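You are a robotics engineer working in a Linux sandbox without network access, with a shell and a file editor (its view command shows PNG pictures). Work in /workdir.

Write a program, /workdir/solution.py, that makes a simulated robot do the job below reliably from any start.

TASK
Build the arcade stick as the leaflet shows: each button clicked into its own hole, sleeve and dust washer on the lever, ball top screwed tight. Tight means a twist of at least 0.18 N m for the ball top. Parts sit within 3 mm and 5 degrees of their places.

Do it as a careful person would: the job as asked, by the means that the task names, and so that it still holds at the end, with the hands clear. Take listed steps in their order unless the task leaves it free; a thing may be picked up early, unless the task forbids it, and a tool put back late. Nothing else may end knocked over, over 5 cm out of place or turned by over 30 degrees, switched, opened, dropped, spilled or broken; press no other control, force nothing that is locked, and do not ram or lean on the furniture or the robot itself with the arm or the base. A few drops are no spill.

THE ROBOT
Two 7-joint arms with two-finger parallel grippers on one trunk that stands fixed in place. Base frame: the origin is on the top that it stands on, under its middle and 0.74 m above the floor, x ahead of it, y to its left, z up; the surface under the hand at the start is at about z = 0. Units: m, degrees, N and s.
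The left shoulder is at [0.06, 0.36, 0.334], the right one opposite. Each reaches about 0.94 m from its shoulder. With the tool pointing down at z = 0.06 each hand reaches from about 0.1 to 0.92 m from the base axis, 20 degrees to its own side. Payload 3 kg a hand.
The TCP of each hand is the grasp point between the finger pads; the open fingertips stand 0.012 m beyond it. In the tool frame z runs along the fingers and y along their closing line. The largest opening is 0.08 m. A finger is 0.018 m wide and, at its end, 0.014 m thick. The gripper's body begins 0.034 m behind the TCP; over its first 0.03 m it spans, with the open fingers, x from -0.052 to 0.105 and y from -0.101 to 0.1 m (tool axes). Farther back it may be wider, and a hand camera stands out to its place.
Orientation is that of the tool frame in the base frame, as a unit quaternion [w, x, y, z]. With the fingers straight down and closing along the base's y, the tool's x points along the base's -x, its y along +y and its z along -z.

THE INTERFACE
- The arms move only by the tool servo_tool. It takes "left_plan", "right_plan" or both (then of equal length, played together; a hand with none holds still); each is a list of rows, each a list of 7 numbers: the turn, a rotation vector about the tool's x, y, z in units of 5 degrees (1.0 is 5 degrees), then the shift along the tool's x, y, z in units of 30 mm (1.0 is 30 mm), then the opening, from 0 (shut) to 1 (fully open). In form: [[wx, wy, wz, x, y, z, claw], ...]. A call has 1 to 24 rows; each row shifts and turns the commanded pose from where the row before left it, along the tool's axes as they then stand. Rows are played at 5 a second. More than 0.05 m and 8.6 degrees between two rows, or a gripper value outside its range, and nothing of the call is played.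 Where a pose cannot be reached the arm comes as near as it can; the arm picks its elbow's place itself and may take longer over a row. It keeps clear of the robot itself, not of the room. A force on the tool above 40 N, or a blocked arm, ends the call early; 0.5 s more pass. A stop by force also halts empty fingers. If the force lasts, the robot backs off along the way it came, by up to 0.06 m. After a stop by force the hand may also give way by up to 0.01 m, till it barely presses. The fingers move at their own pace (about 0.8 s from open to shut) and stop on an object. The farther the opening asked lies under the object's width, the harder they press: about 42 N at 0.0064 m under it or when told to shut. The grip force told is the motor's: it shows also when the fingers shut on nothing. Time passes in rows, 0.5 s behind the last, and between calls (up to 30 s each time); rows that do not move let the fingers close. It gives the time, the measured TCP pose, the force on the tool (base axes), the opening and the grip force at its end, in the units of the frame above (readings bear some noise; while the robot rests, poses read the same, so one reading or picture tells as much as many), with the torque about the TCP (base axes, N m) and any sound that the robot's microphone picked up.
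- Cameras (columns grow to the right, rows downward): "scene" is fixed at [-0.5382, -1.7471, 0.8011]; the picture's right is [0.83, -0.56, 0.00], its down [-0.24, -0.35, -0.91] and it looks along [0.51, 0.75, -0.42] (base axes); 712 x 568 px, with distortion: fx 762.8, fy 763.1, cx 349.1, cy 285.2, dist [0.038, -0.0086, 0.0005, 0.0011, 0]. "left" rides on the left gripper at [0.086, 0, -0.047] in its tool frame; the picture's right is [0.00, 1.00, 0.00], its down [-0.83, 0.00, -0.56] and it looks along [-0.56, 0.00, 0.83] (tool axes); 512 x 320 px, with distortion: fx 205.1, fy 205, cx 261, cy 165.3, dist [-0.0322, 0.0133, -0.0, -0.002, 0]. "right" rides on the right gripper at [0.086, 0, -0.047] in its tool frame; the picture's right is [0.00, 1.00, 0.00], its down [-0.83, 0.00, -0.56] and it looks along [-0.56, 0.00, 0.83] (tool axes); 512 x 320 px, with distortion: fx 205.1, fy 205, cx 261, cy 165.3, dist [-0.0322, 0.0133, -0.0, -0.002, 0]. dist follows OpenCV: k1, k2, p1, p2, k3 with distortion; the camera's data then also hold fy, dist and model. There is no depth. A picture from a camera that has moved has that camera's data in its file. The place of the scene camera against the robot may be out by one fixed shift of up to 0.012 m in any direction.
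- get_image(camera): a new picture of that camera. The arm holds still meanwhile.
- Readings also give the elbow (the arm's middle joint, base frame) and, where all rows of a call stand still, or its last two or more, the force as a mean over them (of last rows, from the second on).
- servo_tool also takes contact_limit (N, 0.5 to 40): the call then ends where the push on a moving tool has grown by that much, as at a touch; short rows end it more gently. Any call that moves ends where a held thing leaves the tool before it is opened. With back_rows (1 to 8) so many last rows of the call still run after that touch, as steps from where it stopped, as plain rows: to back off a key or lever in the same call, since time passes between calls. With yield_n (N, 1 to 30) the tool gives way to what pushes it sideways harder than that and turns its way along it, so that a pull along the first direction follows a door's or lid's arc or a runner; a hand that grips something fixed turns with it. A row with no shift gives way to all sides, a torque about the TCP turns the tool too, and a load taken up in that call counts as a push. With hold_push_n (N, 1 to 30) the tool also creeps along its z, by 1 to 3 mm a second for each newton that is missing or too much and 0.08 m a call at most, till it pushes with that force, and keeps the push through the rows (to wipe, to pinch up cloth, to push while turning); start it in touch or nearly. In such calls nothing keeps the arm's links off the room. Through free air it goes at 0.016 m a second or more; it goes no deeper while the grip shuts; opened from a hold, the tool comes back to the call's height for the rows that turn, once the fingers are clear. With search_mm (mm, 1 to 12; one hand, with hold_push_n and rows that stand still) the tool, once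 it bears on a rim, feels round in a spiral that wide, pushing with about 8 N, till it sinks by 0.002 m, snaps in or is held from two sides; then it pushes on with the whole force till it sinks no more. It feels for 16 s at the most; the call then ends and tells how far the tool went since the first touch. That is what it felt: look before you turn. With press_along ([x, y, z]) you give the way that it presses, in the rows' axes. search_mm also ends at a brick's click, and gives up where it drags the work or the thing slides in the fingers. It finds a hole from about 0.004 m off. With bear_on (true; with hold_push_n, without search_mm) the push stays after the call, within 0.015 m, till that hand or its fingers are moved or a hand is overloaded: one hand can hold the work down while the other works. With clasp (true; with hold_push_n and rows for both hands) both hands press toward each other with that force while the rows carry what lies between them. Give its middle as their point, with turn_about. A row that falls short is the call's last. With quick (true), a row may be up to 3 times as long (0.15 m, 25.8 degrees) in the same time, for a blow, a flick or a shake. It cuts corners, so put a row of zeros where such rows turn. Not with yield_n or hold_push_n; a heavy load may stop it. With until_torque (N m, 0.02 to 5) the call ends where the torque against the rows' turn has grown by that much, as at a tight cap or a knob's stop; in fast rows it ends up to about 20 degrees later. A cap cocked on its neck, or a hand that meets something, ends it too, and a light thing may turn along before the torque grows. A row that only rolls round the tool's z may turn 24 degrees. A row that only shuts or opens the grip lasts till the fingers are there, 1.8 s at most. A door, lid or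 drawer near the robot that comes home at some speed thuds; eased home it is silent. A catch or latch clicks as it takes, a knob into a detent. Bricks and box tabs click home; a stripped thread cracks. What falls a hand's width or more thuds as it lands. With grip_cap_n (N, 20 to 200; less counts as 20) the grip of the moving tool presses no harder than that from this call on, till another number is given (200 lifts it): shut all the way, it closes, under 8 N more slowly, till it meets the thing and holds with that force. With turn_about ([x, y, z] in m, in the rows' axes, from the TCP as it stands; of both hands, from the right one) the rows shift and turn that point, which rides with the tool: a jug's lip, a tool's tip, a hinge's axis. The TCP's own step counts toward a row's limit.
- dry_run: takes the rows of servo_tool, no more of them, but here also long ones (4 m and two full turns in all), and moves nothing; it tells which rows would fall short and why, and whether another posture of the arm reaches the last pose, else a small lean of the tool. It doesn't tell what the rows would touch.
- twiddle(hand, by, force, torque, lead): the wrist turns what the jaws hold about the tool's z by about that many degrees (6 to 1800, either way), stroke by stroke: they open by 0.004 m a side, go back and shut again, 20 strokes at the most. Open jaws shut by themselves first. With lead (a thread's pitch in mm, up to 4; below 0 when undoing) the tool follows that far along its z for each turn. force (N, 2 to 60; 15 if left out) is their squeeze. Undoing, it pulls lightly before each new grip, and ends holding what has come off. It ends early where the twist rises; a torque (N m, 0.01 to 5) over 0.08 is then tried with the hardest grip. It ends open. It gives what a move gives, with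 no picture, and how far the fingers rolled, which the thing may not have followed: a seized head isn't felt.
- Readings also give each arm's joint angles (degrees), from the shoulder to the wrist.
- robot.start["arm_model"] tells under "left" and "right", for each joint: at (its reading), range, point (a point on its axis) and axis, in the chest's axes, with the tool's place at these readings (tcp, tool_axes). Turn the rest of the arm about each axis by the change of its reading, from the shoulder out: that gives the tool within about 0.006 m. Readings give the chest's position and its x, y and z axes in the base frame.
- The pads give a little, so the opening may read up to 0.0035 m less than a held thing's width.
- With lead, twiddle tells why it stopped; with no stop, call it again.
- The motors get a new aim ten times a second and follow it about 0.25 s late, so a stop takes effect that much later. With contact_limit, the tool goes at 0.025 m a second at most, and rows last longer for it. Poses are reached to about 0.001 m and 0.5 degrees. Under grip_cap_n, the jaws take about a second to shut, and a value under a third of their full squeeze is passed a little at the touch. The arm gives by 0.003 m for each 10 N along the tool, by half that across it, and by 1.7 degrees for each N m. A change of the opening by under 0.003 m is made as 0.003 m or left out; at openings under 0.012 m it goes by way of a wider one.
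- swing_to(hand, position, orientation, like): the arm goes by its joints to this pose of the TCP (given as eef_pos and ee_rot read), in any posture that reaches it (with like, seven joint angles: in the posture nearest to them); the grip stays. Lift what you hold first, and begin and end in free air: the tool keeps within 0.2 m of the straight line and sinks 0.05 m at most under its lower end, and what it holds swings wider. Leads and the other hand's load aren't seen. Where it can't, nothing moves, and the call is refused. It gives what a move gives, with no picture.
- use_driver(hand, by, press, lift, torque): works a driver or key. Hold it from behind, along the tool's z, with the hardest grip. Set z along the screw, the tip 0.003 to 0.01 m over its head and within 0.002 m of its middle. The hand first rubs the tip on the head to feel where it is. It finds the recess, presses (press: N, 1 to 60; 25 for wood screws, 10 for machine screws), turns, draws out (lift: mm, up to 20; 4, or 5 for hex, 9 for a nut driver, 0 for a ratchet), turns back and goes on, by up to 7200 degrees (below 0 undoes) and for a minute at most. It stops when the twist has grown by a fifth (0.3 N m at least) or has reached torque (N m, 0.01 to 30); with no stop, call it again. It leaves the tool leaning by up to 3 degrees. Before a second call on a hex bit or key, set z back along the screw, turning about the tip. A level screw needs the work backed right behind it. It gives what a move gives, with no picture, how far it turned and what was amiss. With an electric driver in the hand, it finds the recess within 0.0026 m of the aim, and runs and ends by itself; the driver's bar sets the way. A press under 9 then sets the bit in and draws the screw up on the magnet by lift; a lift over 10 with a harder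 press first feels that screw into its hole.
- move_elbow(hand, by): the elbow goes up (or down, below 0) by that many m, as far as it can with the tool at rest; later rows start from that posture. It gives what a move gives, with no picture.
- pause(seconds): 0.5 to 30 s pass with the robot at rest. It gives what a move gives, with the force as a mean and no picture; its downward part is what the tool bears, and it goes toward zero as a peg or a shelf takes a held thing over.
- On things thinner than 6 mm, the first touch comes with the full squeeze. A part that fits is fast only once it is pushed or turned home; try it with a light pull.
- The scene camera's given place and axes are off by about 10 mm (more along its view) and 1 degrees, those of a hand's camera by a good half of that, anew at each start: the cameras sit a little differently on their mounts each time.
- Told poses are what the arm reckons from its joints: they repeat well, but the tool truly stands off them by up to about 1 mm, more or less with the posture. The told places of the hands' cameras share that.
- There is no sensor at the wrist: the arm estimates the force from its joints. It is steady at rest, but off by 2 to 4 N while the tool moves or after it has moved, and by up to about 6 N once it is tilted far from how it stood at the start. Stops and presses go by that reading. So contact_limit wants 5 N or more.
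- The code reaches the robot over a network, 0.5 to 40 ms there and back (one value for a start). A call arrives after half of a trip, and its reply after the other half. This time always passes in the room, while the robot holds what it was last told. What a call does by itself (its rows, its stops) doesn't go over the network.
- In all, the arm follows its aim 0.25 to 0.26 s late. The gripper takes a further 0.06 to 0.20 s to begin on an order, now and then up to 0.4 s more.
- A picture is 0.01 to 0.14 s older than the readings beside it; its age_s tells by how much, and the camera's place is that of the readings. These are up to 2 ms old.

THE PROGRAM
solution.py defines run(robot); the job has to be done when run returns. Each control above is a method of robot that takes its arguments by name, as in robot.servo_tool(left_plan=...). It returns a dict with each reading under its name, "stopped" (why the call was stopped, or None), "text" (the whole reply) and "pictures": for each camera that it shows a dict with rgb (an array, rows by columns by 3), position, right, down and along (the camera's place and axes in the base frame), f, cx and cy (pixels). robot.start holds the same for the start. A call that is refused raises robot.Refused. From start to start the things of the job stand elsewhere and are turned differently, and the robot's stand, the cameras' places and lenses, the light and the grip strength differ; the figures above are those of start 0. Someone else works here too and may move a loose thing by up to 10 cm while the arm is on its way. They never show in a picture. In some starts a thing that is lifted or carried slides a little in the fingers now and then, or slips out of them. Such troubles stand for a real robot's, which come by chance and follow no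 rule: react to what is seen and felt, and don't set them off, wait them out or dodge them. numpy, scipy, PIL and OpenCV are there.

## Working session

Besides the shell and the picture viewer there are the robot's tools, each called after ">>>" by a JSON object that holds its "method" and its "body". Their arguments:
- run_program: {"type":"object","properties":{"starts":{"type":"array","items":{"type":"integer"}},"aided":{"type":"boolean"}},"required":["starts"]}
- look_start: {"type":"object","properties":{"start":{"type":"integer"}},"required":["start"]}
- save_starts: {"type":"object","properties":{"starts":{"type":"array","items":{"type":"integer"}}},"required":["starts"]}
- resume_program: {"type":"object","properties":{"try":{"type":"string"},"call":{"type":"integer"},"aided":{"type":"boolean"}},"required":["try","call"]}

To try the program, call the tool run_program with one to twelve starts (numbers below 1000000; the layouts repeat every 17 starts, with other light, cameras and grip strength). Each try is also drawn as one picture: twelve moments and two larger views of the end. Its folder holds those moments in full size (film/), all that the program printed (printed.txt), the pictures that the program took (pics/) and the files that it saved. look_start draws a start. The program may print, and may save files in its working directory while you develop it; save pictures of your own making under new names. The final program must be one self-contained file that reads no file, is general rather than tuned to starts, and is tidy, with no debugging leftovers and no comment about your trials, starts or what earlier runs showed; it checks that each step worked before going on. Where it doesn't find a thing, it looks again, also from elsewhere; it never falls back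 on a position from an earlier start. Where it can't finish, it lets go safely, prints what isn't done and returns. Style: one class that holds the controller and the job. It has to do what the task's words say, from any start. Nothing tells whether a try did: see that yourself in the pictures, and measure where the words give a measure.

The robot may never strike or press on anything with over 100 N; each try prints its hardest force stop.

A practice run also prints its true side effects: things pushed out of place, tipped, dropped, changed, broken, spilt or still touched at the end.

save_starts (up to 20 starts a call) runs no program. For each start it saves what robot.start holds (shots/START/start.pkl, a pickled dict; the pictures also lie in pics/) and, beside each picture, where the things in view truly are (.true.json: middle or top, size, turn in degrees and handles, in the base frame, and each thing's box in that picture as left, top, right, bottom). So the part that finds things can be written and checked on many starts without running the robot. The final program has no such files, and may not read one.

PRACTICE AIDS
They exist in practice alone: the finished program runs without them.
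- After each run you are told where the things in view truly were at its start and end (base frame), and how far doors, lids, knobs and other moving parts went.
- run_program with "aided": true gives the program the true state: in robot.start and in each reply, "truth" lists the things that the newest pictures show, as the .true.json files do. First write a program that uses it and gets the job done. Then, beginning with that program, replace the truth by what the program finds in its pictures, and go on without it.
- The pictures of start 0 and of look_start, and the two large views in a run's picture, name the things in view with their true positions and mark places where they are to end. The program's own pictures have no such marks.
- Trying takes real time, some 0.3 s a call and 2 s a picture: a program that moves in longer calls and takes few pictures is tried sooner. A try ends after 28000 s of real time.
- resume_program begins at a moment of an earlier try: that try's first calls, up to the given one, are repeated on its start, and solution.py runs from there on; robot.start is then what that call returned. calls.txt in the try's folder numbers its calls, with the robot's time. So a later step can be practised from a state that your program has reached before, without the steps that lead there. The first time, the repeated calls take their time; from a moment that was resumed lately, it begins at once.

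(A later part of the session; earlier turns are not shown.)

```bash
cd /workdir && cat src/0_head.py src/1_util.py src/2_arm.py
```

```text
"""Builds the arcade stick: six buttons, then sleeve, dust washer and ball top.

Lengths are in m and angles in degrees. A pose is a 4 x 4 matrix in the base frame; the z axis
of a part's pose is its axis of symmetry and points to the end that is up in the finished stick.
"""
from functools import cache, partial
from itertools import product
from types import SimpleNamespace

import cv2
import numpy as np
from scipy.spatial.transform import Rotation

HANDS = ("left", "right")
OTHER = {"left": "right", "right": "left"}
UP = np.array([0.0, 0.0, 1.0])
FIXED = 1e-6

# The arm: (a, d, cos alpha, sin alpha) of each link, and how readings become joint angles.
LINKS = ((0, 0, 1, 0), (0, 0, 0, -1), (0, 0.316, 0, 1), (0.0825, 0, 0, 1),
         (-0.0825, 0.384, 0, -1), (0, 0, 0, 1), (0.088, 0, 0, 1))
WRIST_TO_TCP = 0.207
JOINT_SIGN = {"left": np.array([-1, 1, -1, -1, -1, -1, -1]),
              "right": np.array([1, 1, 1, -1, 1, -1, 1])}
JOINT_ZERO = np.array([0, 0, 0, 0, 0, 180, 180])
# The usual posture, and two with the wrist turned outward that reach close to the arm's own foot.
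SEEDS = np.array([(0.0, 10, 0, 125, 0, 45, 0), (12, 15, 0, 165, 140, 0, 0), (-12, 15, 0, 165, -140, 0, 0)])
PARKED = {"left": np.array([0.0, -35, 0, 120, 0, 95, 0]),
          "right": np.array([-30.0, -35, 0, 120, 0, 95, -30])}
OPENING, GAPE = 0.08, 0.013
GROOVE, FINGERTIP = 0.004, 0.012
PAD_EDGE = np.array([(0.00754, 0.01018, 0.01048), (0.00862, 0.00963, -0.00515), (-0.009, 0.00975, -0.00503)])
LENS = np.array([0.086, 0.0, -0.047])
LENS_TILT = 34.2

# Balls that cover the robot: (link, x, y, z, radius), or (x, y, z, radius) in the tool frame.
ARM_BALLS = np.array([
    (0, 0, 0, -.11, .058), (0, 0, 0, -.17, .058), (0, 0, -.03, 0, .058), (0, 0, -.075, 0, .058),
    (0, 0, -.035, -.06, .055), (1, 0, 0, .03, .058), (1, 0, 0, .075, .058),
    (1, 0, -.06, .035, .055), (1, 0, -.12, 0, .058), (1, 0, -.17, 0, .058),
    (2, 0, 0, -.1, .06), (2, .01, .01, -.06, .055), (2, .045, .03, -.03, .055),
    (2, .08, .06, 0, .055), (2, .08, .02, 0, .055), (3, 0, 0, .02, .055), (3, 0, 0, .06, .055),
    (3, -.04, .03, .03, .055), (3, -.08, .095, 0, .06), (3, -.08, .06, 0, .055),
    (4, 0, 0, -.22, .06), (4, 0, .04, -.17, .05), (4, 0, .075, -.13, .035),
    (4, 0, .085, -.09, .035), (4, 0, .09, -.05, .035), (4, 0, .04, 0, .052),
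    (4, 0, .08, 0, .052), (5, 0, 0, 0, .052), (5, .044, 0, 0, .05), (5, .088, -.01, 0, .05),
    (5, .088, .035, 0, .052), (6, 0, 0, .07, .048)])
COLUMN, FOREARM = slice(0, 10), slice(23, None)
HAND_BALLS = np.array(
    [(x, y, -.045, .011) for x in (-.011, .011) for y in np.linspace(-.094, .094, 16)]
    + [(0, y, -.078, .029) for y in np.linspace(-.078, .078, 7)]
    + [(0, y, -.125, .034) for y in (-.07, -.035, .035, .07)]
    + [(-.044, y, z, .014) for y in (-.009, .009) for z in (-.056, -.075)]
    + [(x, y, z, .011) for y in (-.007, .007)
       for x, z in ((.099, -.054), (.107, -.066), (.095, -.074), (.087, -.062), (.06, -.083))])
FINGER_BALLS = np.array(
    [(x, y, .0075, .005) for x in (-.0045, .0045) for y in (.0045, .0115)]
    + [(0, .008, -.002, .01), (0, .015, -.016, .011), (0, .017, -.028, .012)])

# The arms' feet and the mast between them: place, pitch, half sizes and rounding. They include
# the distance that the robot itself keeps from them.
STAND = [((0.06, y, 0), 0, (0.097, 0.097, 0.16), 0.097) for y in (-0.36, 0.36)] + [
    ((0.01, y, 0), 0, (0.142, 0.11, 0.07), 0.1) for y in (-0.36, 0.36)] + [
    ((-0.03, 0, 0), 0, (0.06, 0.06, 0.11), 0.06), ((-0.05, 0, 0), 0, (0.095, 0.035, 0.118), 0.01),
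    ((-0.01, 0, 0), -14, (0.035, 0.035, 1.3), 0.035)]
WALLS = np.array([0.72, 0.55])

# Half sizes of the leaflets, which lean back, and of the block with three pegs.
LEAFLET, LEAFLET_PITCH = np.array([0.1525, 0.21, 0.003]), -60
BLOCK = np.array([0.095, 0.03, 0.01])

# The case, in its own frame; its origin is the middle of the panel.
PANEL = 0.0524
CASE = np.array([0.14, 0.085, PANEL])
LEVER = (-0.078, 0.008)
LEVER_TOP = 0.088
HOLES = {"pink": (0.093, 0.031), "teal": (0.052, 0.034), "yellow": (0.012, 0.020),
         "blue": (0.087, -0.011), "orange": (0.046, -0.008), "white": (0.006, -0.022)}
RINGS = np.array([(*LEVER, 0.0297)] + [(*hole, 0.0181) for hole in HOLES.values()])

# The parts, about their origins.
#   outline: (radius, height) along the coloured surface; drums: (radius, from, to) of what covers it
#   foot, top: how far it reaches down and up; size: the radius of the blob that it makes
#   rests: (lean, height) for each way that it can lie; hold: the height at which it is gripped
#   totter: the lean from which it still settles upright; release: the opening that lets it go
#   seat: its height over the panel once in place; entry: how far over that it meets hole or lever
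#   caught: how far over the seat it is past all rims; drop: how far over the seat it is let go
#   proud: from how far over the seat it can be fastened
#   straddle, push: the opening and the forces with which the fingertips press it home
BUTTON = SimpleNamespace(
    outline=((0.012, -0.0258), (0.012, -0.0198), (0.013, -0.0198), (0.0147, -0.016),
             (0.0147, -0.0018), (0.01675, -0.0018), (0.01675, 0.0012), (0.0123, 0.0017),
             (0.0123, 0.0055), (0.008, 0.0068), (0, 0.0072)),
    drums=((0.01675, -0.0258, 0.0017), (0.0123, 0, 0.0072)),
    radius=0.01675, foot=0.0258, top=0.0072, size=0.017,
    rests=((0, 0.0258), (82, 0.0168), (180, 0.0072)), hold=0, totter=24, release=0.04,
    seat=0.0016, entry=0.024, caught=0.018, drop=0.009, proud=0.02, straddle=0, push=(18, 30))
SLEEVE = SimpleNamespace(
    outline=((0.00675, -0.015), (0.00675, 0.015)), drums=((0.00675, -0.015, 0.015),),
    radius=0.00675, foot=0.015, top=0.015, size=0.009,
    rests=((0, 0.015), (90, 0.00675)), hold=0.009, totter=16, release=0.024,
    seat=0.0106, entry=0.04, caught=0.02, drop=0.006, proud=0.007)
WASHER = SimpleNamespace(
    outline=((0.019, -0.001), (0.019, 0.001)), drums=((0.019, -0.001, 0.001),),
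    radius=0.019, foot=0.001, top=0.001, size=0.018,
    rests=((0, 0.013), (0, 0.001), (90, 0.019)), hold=0, totter=30, release=0.058,
    seat=0.001, entry=0.036, caught=0.02, drop=0.01, proud=0.03, straddle=0.02, push=(6,))
BALL = SimpleNamespace(
    outline=[(0.0175 * np.cos(a), 0.0175 * np.sin(a)) for a in np.linspace(-1.23, 1.5, 24)],
    drums=((0.0175, -0.0175, 0.0175),),
    radius=0.0175, foot=0.0165, top=0.0175, size=0.0175,
    rests=((0, 0.0165),), hold=0, totter=10, release=0.046,
    seat=0.0421, entry=0.011, caught=0.0085, drop=0.006, proud=0.008)
SHAPES = {**dict.fromkeys(HOLES, BUTTON), "sleeve": SLEEVE, "washer": WASHER, "ball": BALL}
# Hue, how far it may be off, and the saturation from which a colour counts.
COLOURS = {"pink": (336, 20, 0.12), "teal": (183, 22, 0.15), "yellow": (47, 10, 0.36),
           "blue": (221, 16, 0.2), "orange": (24, 10, 0.45), "sleeve": (2, 14, 0.16),
           "ball": (2, 12, 0.35), "case": (255, 28, 0.03), "block": (21, 10, 0.2)}

# Screwing: the turn of one stroke, the turn that the thread takes, and the twist that is tight.
STROKE, THREAD, TIGHT = 200, 2200, 0.18
# Grasps: the tilts of the tool, and where else than mid-groove it may meet a part in a tight corner.
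TILTS = (0, -6, 6, -12, 12, -18, 18, -26, 26, -34, 34, 42, 48, 54, 60)
CORNERS = np.array(list(product((-0.0065, 0.0065), (-0.02, 0, 0.02), (0.008,))))
# What it costs, as plans are rated, to set a part down and take it anew.
DETOUR = 4

def pose(place=(0, 0, 0), yaw=0.0, pitch=0.0):
    matrix = np.eye(4)
    matrix[:3, :3] = Rotation.from_euler("ZY", (yaw, pitch), degrees=True).as_matrix()
    matrix[:3, 3] = place
    return matrix


def hand_pose(place, yaw=0.0, tilt=0.0):
    """The tool pointing down; a positive tilt raises the camera's side."""
    return pose(place, yaw, 180 + tilt)


def bearing(vector):
    return np.degrees(np.arctan2(vector[1], vector[0]))


def facing(axis, place=(0, 0, 0)):
    """A pose whose z runs along the axis and whose y is level."""
    return pose(place, bearing(axis), lean(axis))


def lean(axis):
    """The angle between an axis and straight up."""
    return np.degrees(np.arctan2(length(axis[..., :2]), axis[..., 2]))


def level(matrix, distance):
    """How much of a level shift by that distance can fall on each axis of a pose."""
    return distance * length(matrix[:2, :3].T)


def shifted(matrix, by):
    moved = np.array(matrix)
    moved[..., :3, 3] += by
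    return moved


def nudged(matrix, by):
    """The pose shifted by by[:3] and turned in place by the rotation vector by[3:], in radians."""
    moved = shifted(matrix, by[:3])
    moved[:3, :3] = cv2.Rodrigues(np.array(by[3:], float))[0] @ matrix[:3, :3]
    return moved


def carry(matrix, points):
    return np.asarray(points) @ np.swapaxes(matrix[..., :3, :3], -1, -2) + (
        matrix[:3, 3] if matrix.ndim == 2 else matrix[..., None, :3, 3])


def length(vectors):
    return np.linalg.norm(vectors, axis=-1)


def unit(vectors):
    return vectors / np.maximum(length(vectors), 1e-12)[..., None]


def circle(count):
    angles = np.linspace(0, 2 * np.pi, count, endpoint=False)
    return np.stack([np.cos(angles), np.sin(angles), 0 * angles], -1)


def lattice(xs, ys, z):
    x, y = np.meshgrid(xs, ys, indexing="ij")
    return np.stack([x, y, np.full_like(x, z)], -1)


def ramp(values, start, end):
    return np.clip((values - start) / (end - start), 0, 1)


def cramp(gaps):
    """What a narrow gap adds to the cost of a plan."""
    return np.where(gaps > 0.002, 6 * ramp(gaps, 0.025, 0) ** 2, np.inf)


def cheapest(plans):
    return min(plans, key=lambda plan: plan.cost)


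@cache
def surface(name):
    """Points all over a part's coloured surface."""
    corners = np.array(SHAPES[name].outline)
    outline = np.concatenate([np.linspace(a, b, int(length(b - a) / 0.001) + 2)
                              for a, b in zip(corners, corners[1:])])
    return (outline[:, None, :1] * circle(72) + outline[:, None, 1:] * UP).reshape(-1, 3)


def between_pads(shape, tool, part):
    """A part's pose in the tool frame, once the pads have centred it and squared it up."""
    held = np.linalg.inv(tool) @ part
    axis = held[:3, 2] * (-1 if shape.top == shape.foot and held[2, 2] > 0 else 1)
    return pose(held[:3, 3] * [1, 0, 1], 0, bearing(axis[[2, 0]]))


def blur(image, sigma):
    return cv2.GaussianBlur(np.asarray(image, np.float32), (0, 0), sigma)


def sample(image, pixels):
    pixels = np.clip(pixels, -9999, 9999).astype(np.float32)
    return cv2.remap(image, pixels, None, cv2.INTER_CUBIC, borderMode=cv2.BORDER_REPLICATE)


def project(view, points):
    """The pixels of points that are given in the camera's frame."""
    depth = np.maximum(points[..., 2], 0.3 * length(points))
    x, y = points[..., 0] / depth, points[..., 1] / depth
    k1, k2, p1, p2, k3 = view.distortion
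    square = x * x + y * y
    gain = 1 + square * (k1 + square * (k2 + square * k3)) + 2 * (p1 * y + p2 * x)
    bent = np.stack([x * gain + p2 * square, y * gain + p1 * square], -1)
    return bent * np.diag(view.lens)[:2] + view.lens[:2, 2]


def prism(middle, halves, rounding=0.0):
    """An obstacle: a box with these half sizes about a pose, its edges along z rounded."""
    return np.r_[np.linalg.inv(middle)[:3].ravel(), halves, rounding].astype(np.float32)


def prism_distance(points, prisms):
    """The distance of each point from each prism, below 0 inside."""
    def joined(a, b):
        return np.where((a > 0) & (b > 0), np.sqrt(a * a + b * b), np.maximum(a, b))

    points, rows = np.asarray(points, np.float32), np.transpose(prisms)
    x, y, z = (np.abs(points @ rows[4 * k:4 * k + 3] + rows[4 * k + 3]) - rows[12 + k]
               for k in range(3))
    return joined(joined(x + rows[15], y + rows[15]) - rows[15], z)



class ArcadeStickBuilder:
    """The controller and the job."""

    def __init__(self, robot):
        self.robot = robot
        self.readings = dict(robot.start)
        model = robot.start["arm_model"]
        self.limits = {hand: np.array(model[hand]["range"]).T for hand in HANDS}
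        self.shoulder = {hand: np.add(model[hand]["point"][0], robot.start["chest position"])
                         for hand in HANDS}
        self.opening = {hand: OPENING for hand in HANDS}
        self.load = {hand: np.zeros((0, 4)) for hand in HANDS}
        self.mount = {hand: np.zeros(6) for hand in HANDS}
        self.white = {hand: np.ones(3) for hand in HANDS}
        self.random = np.random.default_rng(0)
        self.sounds = ""
        self.case = None
        self.parts = {}
        self.hints = {}
        self.held = None
        self.placed = False
        self.mishaps = 0
        self.balked = 0
        self.turned = 0
        self.tried = []
        self.done = []
        self.leaflets = []
        self.block = []
        self.bare = np.zeros((0, 3))
        self.stand = [prism(pose(place, 0, pitch), halves, rounding)
                      for place, pitch, halves, rounding in STAND]
        self.scenery = [prism(pose((0.8, 0, 0)), (0.8 - front, 2, height))
                        for front, height in ((0.1, 0.1), (0.4, 0.19), (0.45, 0.29))]

    # Kinematics and clearance

    def tool(self, hand):
        matrix = pose(self.readings[f"{hand}_eef_pos"])
        turn = Rotation.from_quat(self.readings[f"{hand}_ee_rot"], scalar_first=True)
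        matrix[:3, :3] = turn.as_matrix()
        return matrix

    def joints(self, hand):
        return np.array(self.readings[f"{hand}_joint angles"])

    def width(self, hand):
        return self.readings[f"{hand}_gripper_width"]

    def frames(self, hand, joints):
        """The poses of the seven links and of the tool, for any array of postures."""
        angles = np.radians(joints * JOINT_SIGN[hand] + JOINT_ZERO)
        cos, sin, one = np.cos(angles), np.sin(angles), np.ones_like(angles)
        a, d, ca, sa = np.array(LINKS).T
        steps = np.stack([cos, -sin, 0 * one, a * one,
                          sin * ca, cos * ca, -sa * one, -d * sa * one,
                          sin * sa, cos * sa, ca * one, d * ca * one,
                          0 * one, 0 * one, 0 * one, one], -1).reshape(*angles.shape, 4, 4)
        chain = [shifted(steps[..., 0, :, :], self.shoulder[hand])]
        for link in range(1, 7):
            chain.append(chain[-1] @ steps[..., link, :, :])
        chain.append(shifted(chain[-1], WRIST_TO_TCP * chain[-1][..., :3, 2]))
        return np.stack(chain, -3)

    def strain(self, hand, joints):
        """How far each joint is from where it is at ease, from -1 to 1."""
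        low, high = self.limits[hand]
        strain = (2 * joints - low - high) / (high - low)
        outward = np.abs(joints[:, 4]) > 115
        strain[outward, 4] = (joints[outward, 4] - 145 * np.sign(joints[outward, 4])) / 40
        return strain

    def solve(self, hand, goals, joints, rounds=8):
        """Leads each posture to its goal; returns the postures and which of them got there."""
        low, high = self.limits[hand] + [[3, 3, 3, 32, 3, 3, 4], [-3, -3, -3, -1.5, -3, -3, -4]]
        for left in range(rounds, -1, -1):
            frames = self.frames(hand, joints)
            tool, axes = frames[:, 7], frames[:, :7, :3, 2] * JOINT_SIGN[hand][:, None]
            turn = np.cross(tool[:, :3, :3], goals[:, :3, :3], axis=1).sum(2) / 2
            error = np.concatenate([goals[:, :3, 3] - tool[:, :3, 3], 0.25 * turn], 1)
            if not left:
                aligned = (tool[:, :3, :3] * goals[:, :3, :3]).sum((1, 2)) > 2
                return joints, (length(error) < 4e-4) & aligned
            error *= 0.12 / np.maximum(length(error), 0.12)[:, None]
            levers = tool[:, None, :3, 3] - frames[:, :7, :3, 3]
            rates = np.concatenate([np.cross(axes, levers), 0.25 * axes], 2)
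            freedom = np.clip(np.minimum(joints - low, high - joints) / 6, 0.02, 1)
            strain = self.strain(hand, joints)
            ease = -(left > 7) * (0.12 * strain * [0.3, 0.3, 1, 0, 1, 0, 0.3] + 0.2 * strain ** 9)
            spread = rates * freedom[..., None]
            gram = np.swapaxes(rates, 1, 2) @ spread + 2e-5 * np.eye(6)
            rest = error - np.einsum("nj,njk->nk", ease, rates)
            step = ease + (spread @ np.linalg.solve(gram, rest[..., None]))[..., 0]
            step *= 0.5 / np.maximum(np.abs(step).max(1), 0.5)[:, None]
            joints = np.clip(joints + np.degrees(step), low, high)

    def postures(self, hand, goals):
        """Postures that reach the goals, and which goal each of them reaches."""
        wrists = goals[:, :3, 3] - WRIST_TO_TCP * goals[:, :3, 2] - self.shoulder[hand]
        seed, index = np.nonzero((SEEDS[:, 4:5] == 0) | (length(wrists[:, :2]) < 0.28))
        joints, goals = SEEDS[seed], goals[index]
        sign, middle = JOINT_SIGN[hand][0], self.limits[hand][:, 6].mean()
        joints[:, 0] += sign * bearing(wrists[index].T)
        rest = np.swapaxes(self.frames(hand, joints)[:, 7, :3, :3], 1, 2) @ goals[:, :3, :3]
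        roll = bearing((rest[:, 0, 0] + rest[:, 1, 1], rest[:, 1, 0] - rest[:, 0, 1]))
        joints[:, 6] = (sign * roll - middle + 180) % 360 - 180 + middle
        joints, reached = self.solve(hand, goals, joints, rounds=28)
        return joints[reached], index[reached]

    def balls(self, hand, joints, width, load):
        frames = self.frames(hand, joints)
        finger = FINGER_BALLS + [0, width / 2, 0, 0]
        on_tool = np.concatenate([HAND_BALLS, finger, finger * [1, -1, 1, 1], load])
        links = frames[:, ARM_BALLS[:, 0].astype(int)]
        arm = np.einsum("nbij,bj->nbi", links[..., :3, :3], ARM_BALLS[:, 1:4]) + links[..., :3, 3]
        centres = np.concatenate([arm, carry(frames[:, 7], on_tool[:, :3])], 1)
        return centres, np.concatenate([ARM_BALLS[:, 4], on_tool[:, 3]])

    def obstacles(self, but=None):
        things = self.scenery + self.block
        if self.case is not None:
            foot = shifted(self.case, -PANEL * UP)
            things += [prism(foot, CASE, 0.012),
                       prism(foot @ pose((*LEVER, 0)), (0.005, 0.005, LEVER_TOP), 0.005)]
        for name in self.parts.keys() - {but}:
            shape = SHAPES[name]
            part = self.seat(name) if name in self.done else self.parts[name]
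            things += [prism(part @ pose((low + high) / 2 * UP), (radius, radius, (high - low) / 2), radius)
                       for radius, low, high in shape.drums]
        return things

    def room(self, points, obstacles):
        """How far points are from the table, the walls, the robot's stand and the obstacles."""
        return np.minimum.reduce([prism_distance(points, self.stand + obstacles).min(-1),
                                  points[..., 2], (WALLS - points[..., :2]).min(-1)])

    def clearance(self, hand, joints, obstacles, width=None, load=None):
        """For each posture, the least gap between this arm and anything else or itself."""
        def between(a, radii_a, b, radii_b):
            squares = ((a * a).sum(2)[..., None] + (b * b).sum(2)[:, None]
                       - 2 * a @ np.swapaxes(b, 1, 2))
            return (np.sqrt(np.abs(squares)) - radii_a[:, None] - radii_b).min((1, 2))

        other = OTHER[hand]
        centres, radii = self.balls(hand, joints, self.width(hand) if width is None else width,
                                    self.load[hand] if load is None else load)
        posture = self.joints(other) if width is None else PARKED[other]
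        far = self.balls(other, posture[None], self.width(other), self.load[other])
        room = self.room(centres[:, COLUMN.stop:], obstacles) - radii[COLUMN.stop:]
        first_finger = len(ARM_BALLS) - COLUMN.stop + len(HAND_BALLS)
        room[:, first_finger:] *= 1 if width is None else 4
        return np.minimum.reduce([
            room.min(1), between(centres, radii, *far) - 0.042,
            between(centres[:, FOREARM], radii[FOREARM], centres[:, COLUMN], radii[COLUMN]) - 0.005])

    def rate(self, hand, ways, obstacles, width, load=None):
        """Rates ways, each a few poses in a row, by clearance and ease.

        Returns each way's cost (infinite where it can't be gone) and the posture at its first pose.
        """
        ways = np.asarray(ways)
        load = np.zeros((0, 4)) if load is None else load
        costs, starts = np.full(len(ways), np.inf), np.zeros((len(ways), 7))
        joints, index = self.postures(hand, ways[:, 0])
        first, gap, strain = joints, np.full(len(index), np.inf), np.zeros(len(index))
        for step in range(ways.shape[1]):
            if not len(index):
                return costs, starts
            before = joints
            joints, good = self.solve(hand, ways[index, step], joints, rounds=6 if step else 0)
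            gap = np.minimum(gap, self.clearance(hand, joints, obstacles, width, load))
            stretch = np.clip((60 - joints[:, 3]) / 20, 0, None)
            jump = np.abs(joints - before).max(1)
            strain = np.maximum(strain, (self.strain(hand, joints) ** 8).sum(1) + stretch
                                + (joints[:, 4] / 100) ** 2 + (jump / 30) ** 2)
            good &= np.isfinite(cramp(gap)) & (jump < 45)
            joints, index, first, gap, strain = (
                values[good] for values in (joints, index, first, gap, strain))
        cost = strain + cramp(gap)
        for k in np.argsort(-cost):
            costs[index[k]], starts[index[k]] = cost[k], first[k]
        return costs, starts

    def route(self, hand, goal):
        """Postures that lead to the goal by free, nearly straight swings."""
        start, obstacles = self.joints(hand), self.obstacles()
        ends = np.array([start, goal])
        end_gaps = self.clearance(hand, ends, obstacles) - 0.003

        def free(a, b):
            share = np.linspace(0, 1, int(length(b - a) / 4) + 3)[:, None]
            path = a + share * (b - a)
            tips = self.frames(hand, path)[:, 7, :3, 3]
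            if (length(tips - tips[0] - share * (tips[-1] - tips[0])).max() > 0.16
                    or tips[:, 2].min() < tips[[0, -1], 2].min() - 0.03):
                return False
            need = np.minimum((end_gaps + margin * length(path[:, None] - ends) / 75).min(1), margin)
            return all((self.clearance(hand, path[k::4], obstacles) > need[k::4]).all()
                       for k in (2, 0, 1, 3) if k < len(path))

        margin = 0.03
        if free(start, goal):
            return [goal]
        low, high = self.limits[hand]
        trees = [[[start]], [[goal]]]
        for attempt in range(1200):
            side, scatter = attempt % 2, min(attempt // 8 / 4, 1)
            margin = np.interp(attempt, (30, 200), (0.03, 0.008))
            branch = trees[side][self.random.integers(len(trees[side])) if scatter else -1]
            if attempt % 4 < 2 or scatter < 1:
                rise = self.random.normal(0.045 * (1 + scatter) * UP, 0.06 * scatter)
                raised = shifted(self.frames(hand, branch[-1][None])[:, 7], rise)
                via = self.solve(hand, raised, branch[-1][None], rounds=6)[0][0]
            else:
                via = branch[-1] + self.random.normal(0, 25, 7) * self.random.random()
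            pull = 0.6 * scatter * self.random.random() * self.random.random(7)
            via = np.clip(via + pull * (ends[1 - side] - via), low + 2, high - 2)
            if not free(branch[-1], via):
                continue
            trees[side].append(branch + [via])
            nearest = min(trees[1 - side], key=lambda nodes: length(nodes[-1] - via))
            if free(via, nearest[-1]):
                nodes = (branch + [via] + nearest[::-1])[::1 - 2 * side]
                kept = [0]
                while kept[-1] < len(nodes) - 1:
                    kept.append(next(k for k in range(len(nodes) - 1, kept[-1], -1)
                                     if k == kept[-1] + 1 or free(nodes[kept[-1]], nodes[k])))
                return [nodes[k] for k in kept[1:]]
        raise RuntimeError(f"the {hand} arm finds no way")
```

```bash
cd /workdir && cat src/3_move.py src/4_see.py
```

```text
    # Motion

    def act(self, control, **arguments):
        reply = getattr(self.robot, control)(**arguments)
        self.readings.update(reply)
        self.sounds += str(reply.get("heard", ""))
        if self.held is not None and "left the tool" in str(reply.get("stopped")):
            raise RuntimeError("it has slipped from the fingers")
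        return reply

    def rows(self, hand, goals, pace, swivel):
        """Rows that lead the tool straight from pose to pose, by steps of at most that size."""
        rows, now = [], self.tool(hand)
        for goal in goals:
            turn = Rotation.from_matrix(now[:3, :3].T @ goal[:3, :3]).as_rotvec(degrees=True)
            shift = now[:3, :3].T @ (goal[:3, 3] - now[:3, 3])
            count = int(max(length(shift) / pace, length(turn) / swivel)) + 1
            for k in range(count):
                along = Rotation.from_rotvec(-turn * k / count, degrees=True).apply(shift)
                rows.append([*turn / count / 5, *along / count / 0.03, self.opening[hand] / OPENING])
            now = goal
        return np.array(rows)

    def glide(self, hand, *goals, pace=0.03, **options):
        return self.play(hand, self.rows(hand, goals, pace, 7), **options)

    def play(self, hand, rows, **options):
        """Plays any number of rows; returns why they stopped early, or None."""
        rows = np.array(rows, float)
        rows[:, 6] = self.opening[hand] / OPENING
        for batch in np.array_split(rows, (len(rows) + 23) // 24):
            stopped = self.act("servo_tool", **{f"{hand}_plan": batch.tolist()}, **options)["stopped"]
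            if stopped:
                return stopped
        return None

    def feel(self, hand, goal, force, pace=0.0015):
        """Goes slowly down to a goal, or until it touches; returns how far above the goal it is."""
        self.glide(hand, goal, pace=pace, contact_limit=force)
        return self.tool(hand)[2, 3] - goal[2, 3]

    def roll(self, hand, turn, **options):
        """Turns the tool about its own axis; returns the twist that it feels afterwards."""
        count = int(np.ceil(abs(turn) / 20))
        if self.play(hand, [[0, 0, turn / count / 5, 0, 0, 0, 0]] * count, **options):
            raise RuntimeError(f"the {hand} hand can't turn")
        return self.readings[f"{hand}_ft_torque"][2]

    def move(self, hand, *goals, pace=0.03, within=0.004):
        """Glides through free air and corrects until the tool is that near to the last goal."""
        stopped = self.glide(hand, *goals, pace=pace)
        for _ in range(3):
            if not stopped and length((self.tool(hand) - goals[-1])[:3, 3]) > within:
                stopped = self.glide(hand, goals[-1], pace=pace)
        self.check_arrival(hand, goals[-1], stopped)

    def check_arrival(self, hand, goal, stopped):
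        if stopped or length((self.tool(hand) - goal)[:3, 3]) > 0.01:
            raise RuntimeError(f"the {hand} arm was held up: {stopped or 'out of reach'}")

    def grip(self, hand, opening):
        self.opening[hand] = opening
        self.play(hand, np.zeros((2, 7)))

    def swing(self, hand, goal):
        """Takes the arm to a posture, round whatever is in the way."""
        if np.abs(goal - self.joints(hand)).max() > 1:
            for joints in self.route(hand, goal):
                self.leg(hand, joints)

    def leg(self, hand, goal, halvings=3):
        """One straight swing. Close to the robot's body, where that is refused, the tool glides."""
        path = np.linspace(self.joints(hand), goal, 7)
        tools = self.frames(hand, path)[1:, 7]
        turn = Rotation.from_matrix(tools[-1, :3, :3]).as_quat(scalar_first=True)
        try:
            stopped = self.act("swing_to", hand=hand, position=tools[-1, :3, 3].tolist(),
                               orientation=turn.tolist(), like=goal.tolist())["stopped"]
        except self.robot.Refused:
            if halvings and np.abs(goal - path[0])[:6].max() > 30:
                self.leg(hand, path[3], halvings - 1)
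                self.leg(hand, goal, halvings - 1)
                return
            stopped = self.glide(hand, *tools)
        self.check_arrival(hand, tools[-1], stopped)

    def parked(self, hand):
        return np.abs(PARKED[hand] - self.joints(hand)).max() < 10

    def park(self, hand):
        if not self.parked(hand):
            self.swing(hand, PARKED[hand])


    # Pictures

    def picture(self, hand):
        shot = self.act("get_image", camera=hand)["pictures"][hand]
        told = pose(shot["position"])
        told[:3, :3] = np.transpose([shot["right"], shot["down"], shot["along"]])
        lens = np.array([[shot["f"], 0, shot["cx"]], [0, shot.get("fy", shot["f"]), shot["cy"]],
                         [0, 0, 1]])
        return self.develop(SimpleNamespace(
            hand=hand, rgb=np.asarray(shot["rgb"]), told=told, lens=lens,
            distortion=np.array(shot.get("dist", np.zeros(5)), float), tool=self.tool(hand),
            width=self.width(hand), joints={side: self.joints(side) for side in HANDS}))

    def develop(self, view):
        """Balances the colours on the grey fingers and adds the maps that the searches need."""
        fingers = [(0.009, side * (view.width / 2 + y), z)
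                   for side in (-1, 1) for y, z in ((0.013, -0.017), (0.016, -0.024))]
        greys = sample(blur(view.rgb, 2), self.pixels(view, carry(view.tool, [fingers])))[0]
        white = self.white[view.hand] = self.white[view.hand] + greys.sum(0) * (self.held is None)
        view.image = view.rgb * (white.mean() / white)
        view.hue, view.saturation, value = cv2.split(
            cv2.cvtColor(blur(view.image, 0.7), cv2.COLOR_RGB2HSV))
        view.value = value / view.image.mean()
        view.like = cache(lambda name: self.likeness(view, name))
        grey = view.image.mean(2)
        view.vivid = blur(3 * view.image - 2 * grey[..., None], 0.7)
        view.lines = blur(grey, 0.6) - blur(grey, 1.2)
        view.robot = np.zeros(grey.shape, np.float32)
        for hand in HANDS:
            own = hand == view.hand
            centres, radii = self.balls(hand, view.joints[hand][None], view.width if own else OPENING,
                                        np.zeros((0, 4)))
            for centre, radius in zip(carry(np.linalg.inv(self.eye(view)), centres[0]), radii):
                if centre[2] > 0.4 * length(centre) + radius:
                    rim = centre + radius * circle(12) @ facing(centre)[:3, :3].T
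                    cv2.fillConvexPoly(view.robot, project(view, rim).round().astype(np.int32), 1)
        return view

    def eye(self, view, mount=None):
        return view.told @ nudged(np.eye(4), self.mount[view.hand] if mount is None else mount)

    def pixels(self, view, points):
        return project(view, carry(np.linalg.inv(self.eye(view)), points))

    def shown(self, view, pixels, on_robot=False):
        """Whether pixels lie in the picture and, unless they are meant to be on it, off the robot."""
        inside = ((pixels > 2) & (pixels < np.array(view.rgb.shape[1::-1]) - 3)).all(-1)
        column, row = np.moveaxis((pixels * inside[..., None]).round().astype(int), -1, 0)
        return inside & (view.robot[row, column] <= on_robot)

    def gather(self, views, points, images):
        """The mean of the images at each point, over the views that see it, and how many do."""
        total, count = 0, 0
        for view, image in zip(views, images):
            pixels = self.pixels(view, points)
            seen = self.shown(view, pixels) & ~self.hidden(view, points)
            total, count = total + sample(image, pixels) * seen, count + seen
        return total / np.maximum(count, 1), count

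    def hidden(self, view, points):
        """Whether the panel or a leaflet lies between the camera and each point."""
        behind = np.zeros(np.shape(points)[:-1], bool)
        plates = [] if self.case is None else [(shifted(self.case, -0.003 * UP), CASE)]
        for plate, halves in plates + [(leaflet, LEAFLET) for leaflet in self.leaflets]:
            eye, ends = (carry(np.linalg.inv(plate), ends) for ends in (self.eye(view)[:3, 3], points))
            beyond = ends[..., 2:] / eye[2]
            crossing = (ends - eye * beyond) / np.maximum(1 - beyond, 1)
            behind |= (beyond[..., 0] < 0) & (np.abs(crossing) < halves + 0.002).all(-1)
        return behind

    def spot(self, views, name, halves, height):
        """The pose of the level rectangle that is most like the named thing, and its score."""
        points = lattice(np.arange(-0.15, 0.85, 0.005), np.arange(-1.1, 0.7, 0.005), height)
        like = self.gather(views, points, [view.like(name) for view in views])[0]
        patch, scores = lattice(*[np.arange(-36, 37) * 0.005] * 2, 0), []
        for yaw in range(0, 180, 5):
            beyond = (np.abs(carry(pose(yaw=-yaw), patch)) - halves)[..., :2].max(-1)
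            inside, around = beyond < 0, (beyond >= 0) & (beyond < 0.02)
            scores.append(cv2.filter2D(like, -1, inside / inside.sum() - around / around.sum()))
        turn, x, y = np.unravel_index(np.argmax(scores), np.shape(scores))
        return pose(points[x, y], 5 * turn), np.max(scores)

    def align(self, views, things, give, reaches, state=None):
        """Fits a state so that the marks of some things fall on what the pictures show.

        A thing is a pair of functions. place(state, view) is its pose in the camera's frame.
        marks(view, that pose) gives its points, their tangents, and a response to rows of pixels
        across them, which peaks at the mark and passes 1 if that is plain. give is how far each
        entry of the state may plausibly be from zero, reaches how many pixels each round searches.
        Returns the state and, for each thing and view, the share of marks that are met.
        """
        def match(place, marks, view):
            thing, steps = place(state, view), np.arange(-reach, reach + 0.01, 0.125)
            points, tangents, respond = marks(view, thing)
            pixels = project(view, carry(thing, points))
            across = unit(project(view, carry(thing, points + 1e-4 * tangents)) - pixels) @ [[0, -1], [1, 0]]
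            response = respond(pixels[:, None] + steps[:, None] * across[:, None], across[:, None])
            peak = (response * (1 - 0.25 * (steps / reach) ** 2 * (reach > 2))).argmax(1)
            plain = (response.max(1) > 1) & (peak > 0) & (peak < len(steps) - 1)
            lines = np.c_[points, across, (pixels * across).sum(1) + steps[peak], plain]
            return lines[self.shown(view, pixels, on_robot=marks == self.pad_marks)]

        def misses(trial):
            return [(project(view, carry(place(trial, view), lines[:, :3])) * lines[:, 3:5]).sum(1) - lines[:, 5]
                    for (place, _, view), lines in zip(sights, matches)]

        sights = [(*thing, view) for thing, view in product(things, views)]
        state = np.zeros(len(give)) if state is None else np.array(state)
        for reach in reaches:
            matches = [match(*sight) for sight in sights]
            plain = np.concatenate(matches)[:, 6]
            for scale in (reach, reach / 3, reach / 5):
                miss = np.concatenate(misses(state))
                slopes = np.array([np.concatenate(misses(state + 1e-3 * step)) - miss
                                   for step in np.diag(give)]) * 1e3
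                weighted = slopes * plain / (1 + (miss / scale) ** 2)
                state -= give * np.linalg.solve(weighted @ slopes.T + np.eye(len(give)),
                                                weighted @ miss + state / give)
        self.last = matches, misses(state)
        return state, np.array([(lines[:, 6] / (1 + (miss / 0.4 / reach) ** 4)).sum() / max(len(miss), 12)
                                for lines, miss in zip(matches, misses(state))])

    def blocked(self, tools, target, but=None):
        """For each pose of a tool, whether something stands between its camera and the target."""
        lenses = carry(np.asarray(tools), [LENS])
        sights = target + np.linspace(0.15, 0.95, 17)[:, None] * (lenses - target)
        return prism_distance(sights, self.obstacles(but)).min((1, 2)) < 0.008

    def look(self, hand, target, distance, yaw=0, tilt=LENS_TILT, name=None):
        """Takes a picture of the target from a new place, as near to that side as the arm can."""
        options = list(product((0, 20, -20, 45, -45, 75, -75, 120, -120, 180),
                               (0, -15, 15, -30, 30), (0, 0.05, 0.12)))
        tools = []
        for turn, nod, back in options:
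            tool = hand_pose((0, 0, 0), yaw + turn, tilt + nod)
            aim = tool @ pose(LENS, 0, -LENS_TILT) @ [0.08 * distance, 0, distance + back, 1]
            tools.append(shifted(tool, target - aim[:3]))
        tools = np.array(tools)
        self.park(OTHER[hand])
        costs, joints = self.rate(hand, tools[:, None], self.obstacles(), None, self.load[hand])
        costs += np.abs(options) @ [1 / 40, 1 / 25, 10] + length(joints - self.joints(hand)) / 200
        costs += 4 * ramp(length(carry(tools - self.tool(hand), [LENS])[:, 0]), 0.1, 0.03)
        costs += 2 * ramp(tools[:, 0, 3], 0.15, 0.03) + self.mishaps * self.random.random(len(costs))
        costs += 0 if name is None else 5 * self.blocked(tools, target, name)
        if not np.isfinite(costs.min()):
            raise RuntimeError(f"the {hand} camera can't be brought there")
        self.swing(hand, joints[costs.argmin()])
        return self.picture(hand)
```

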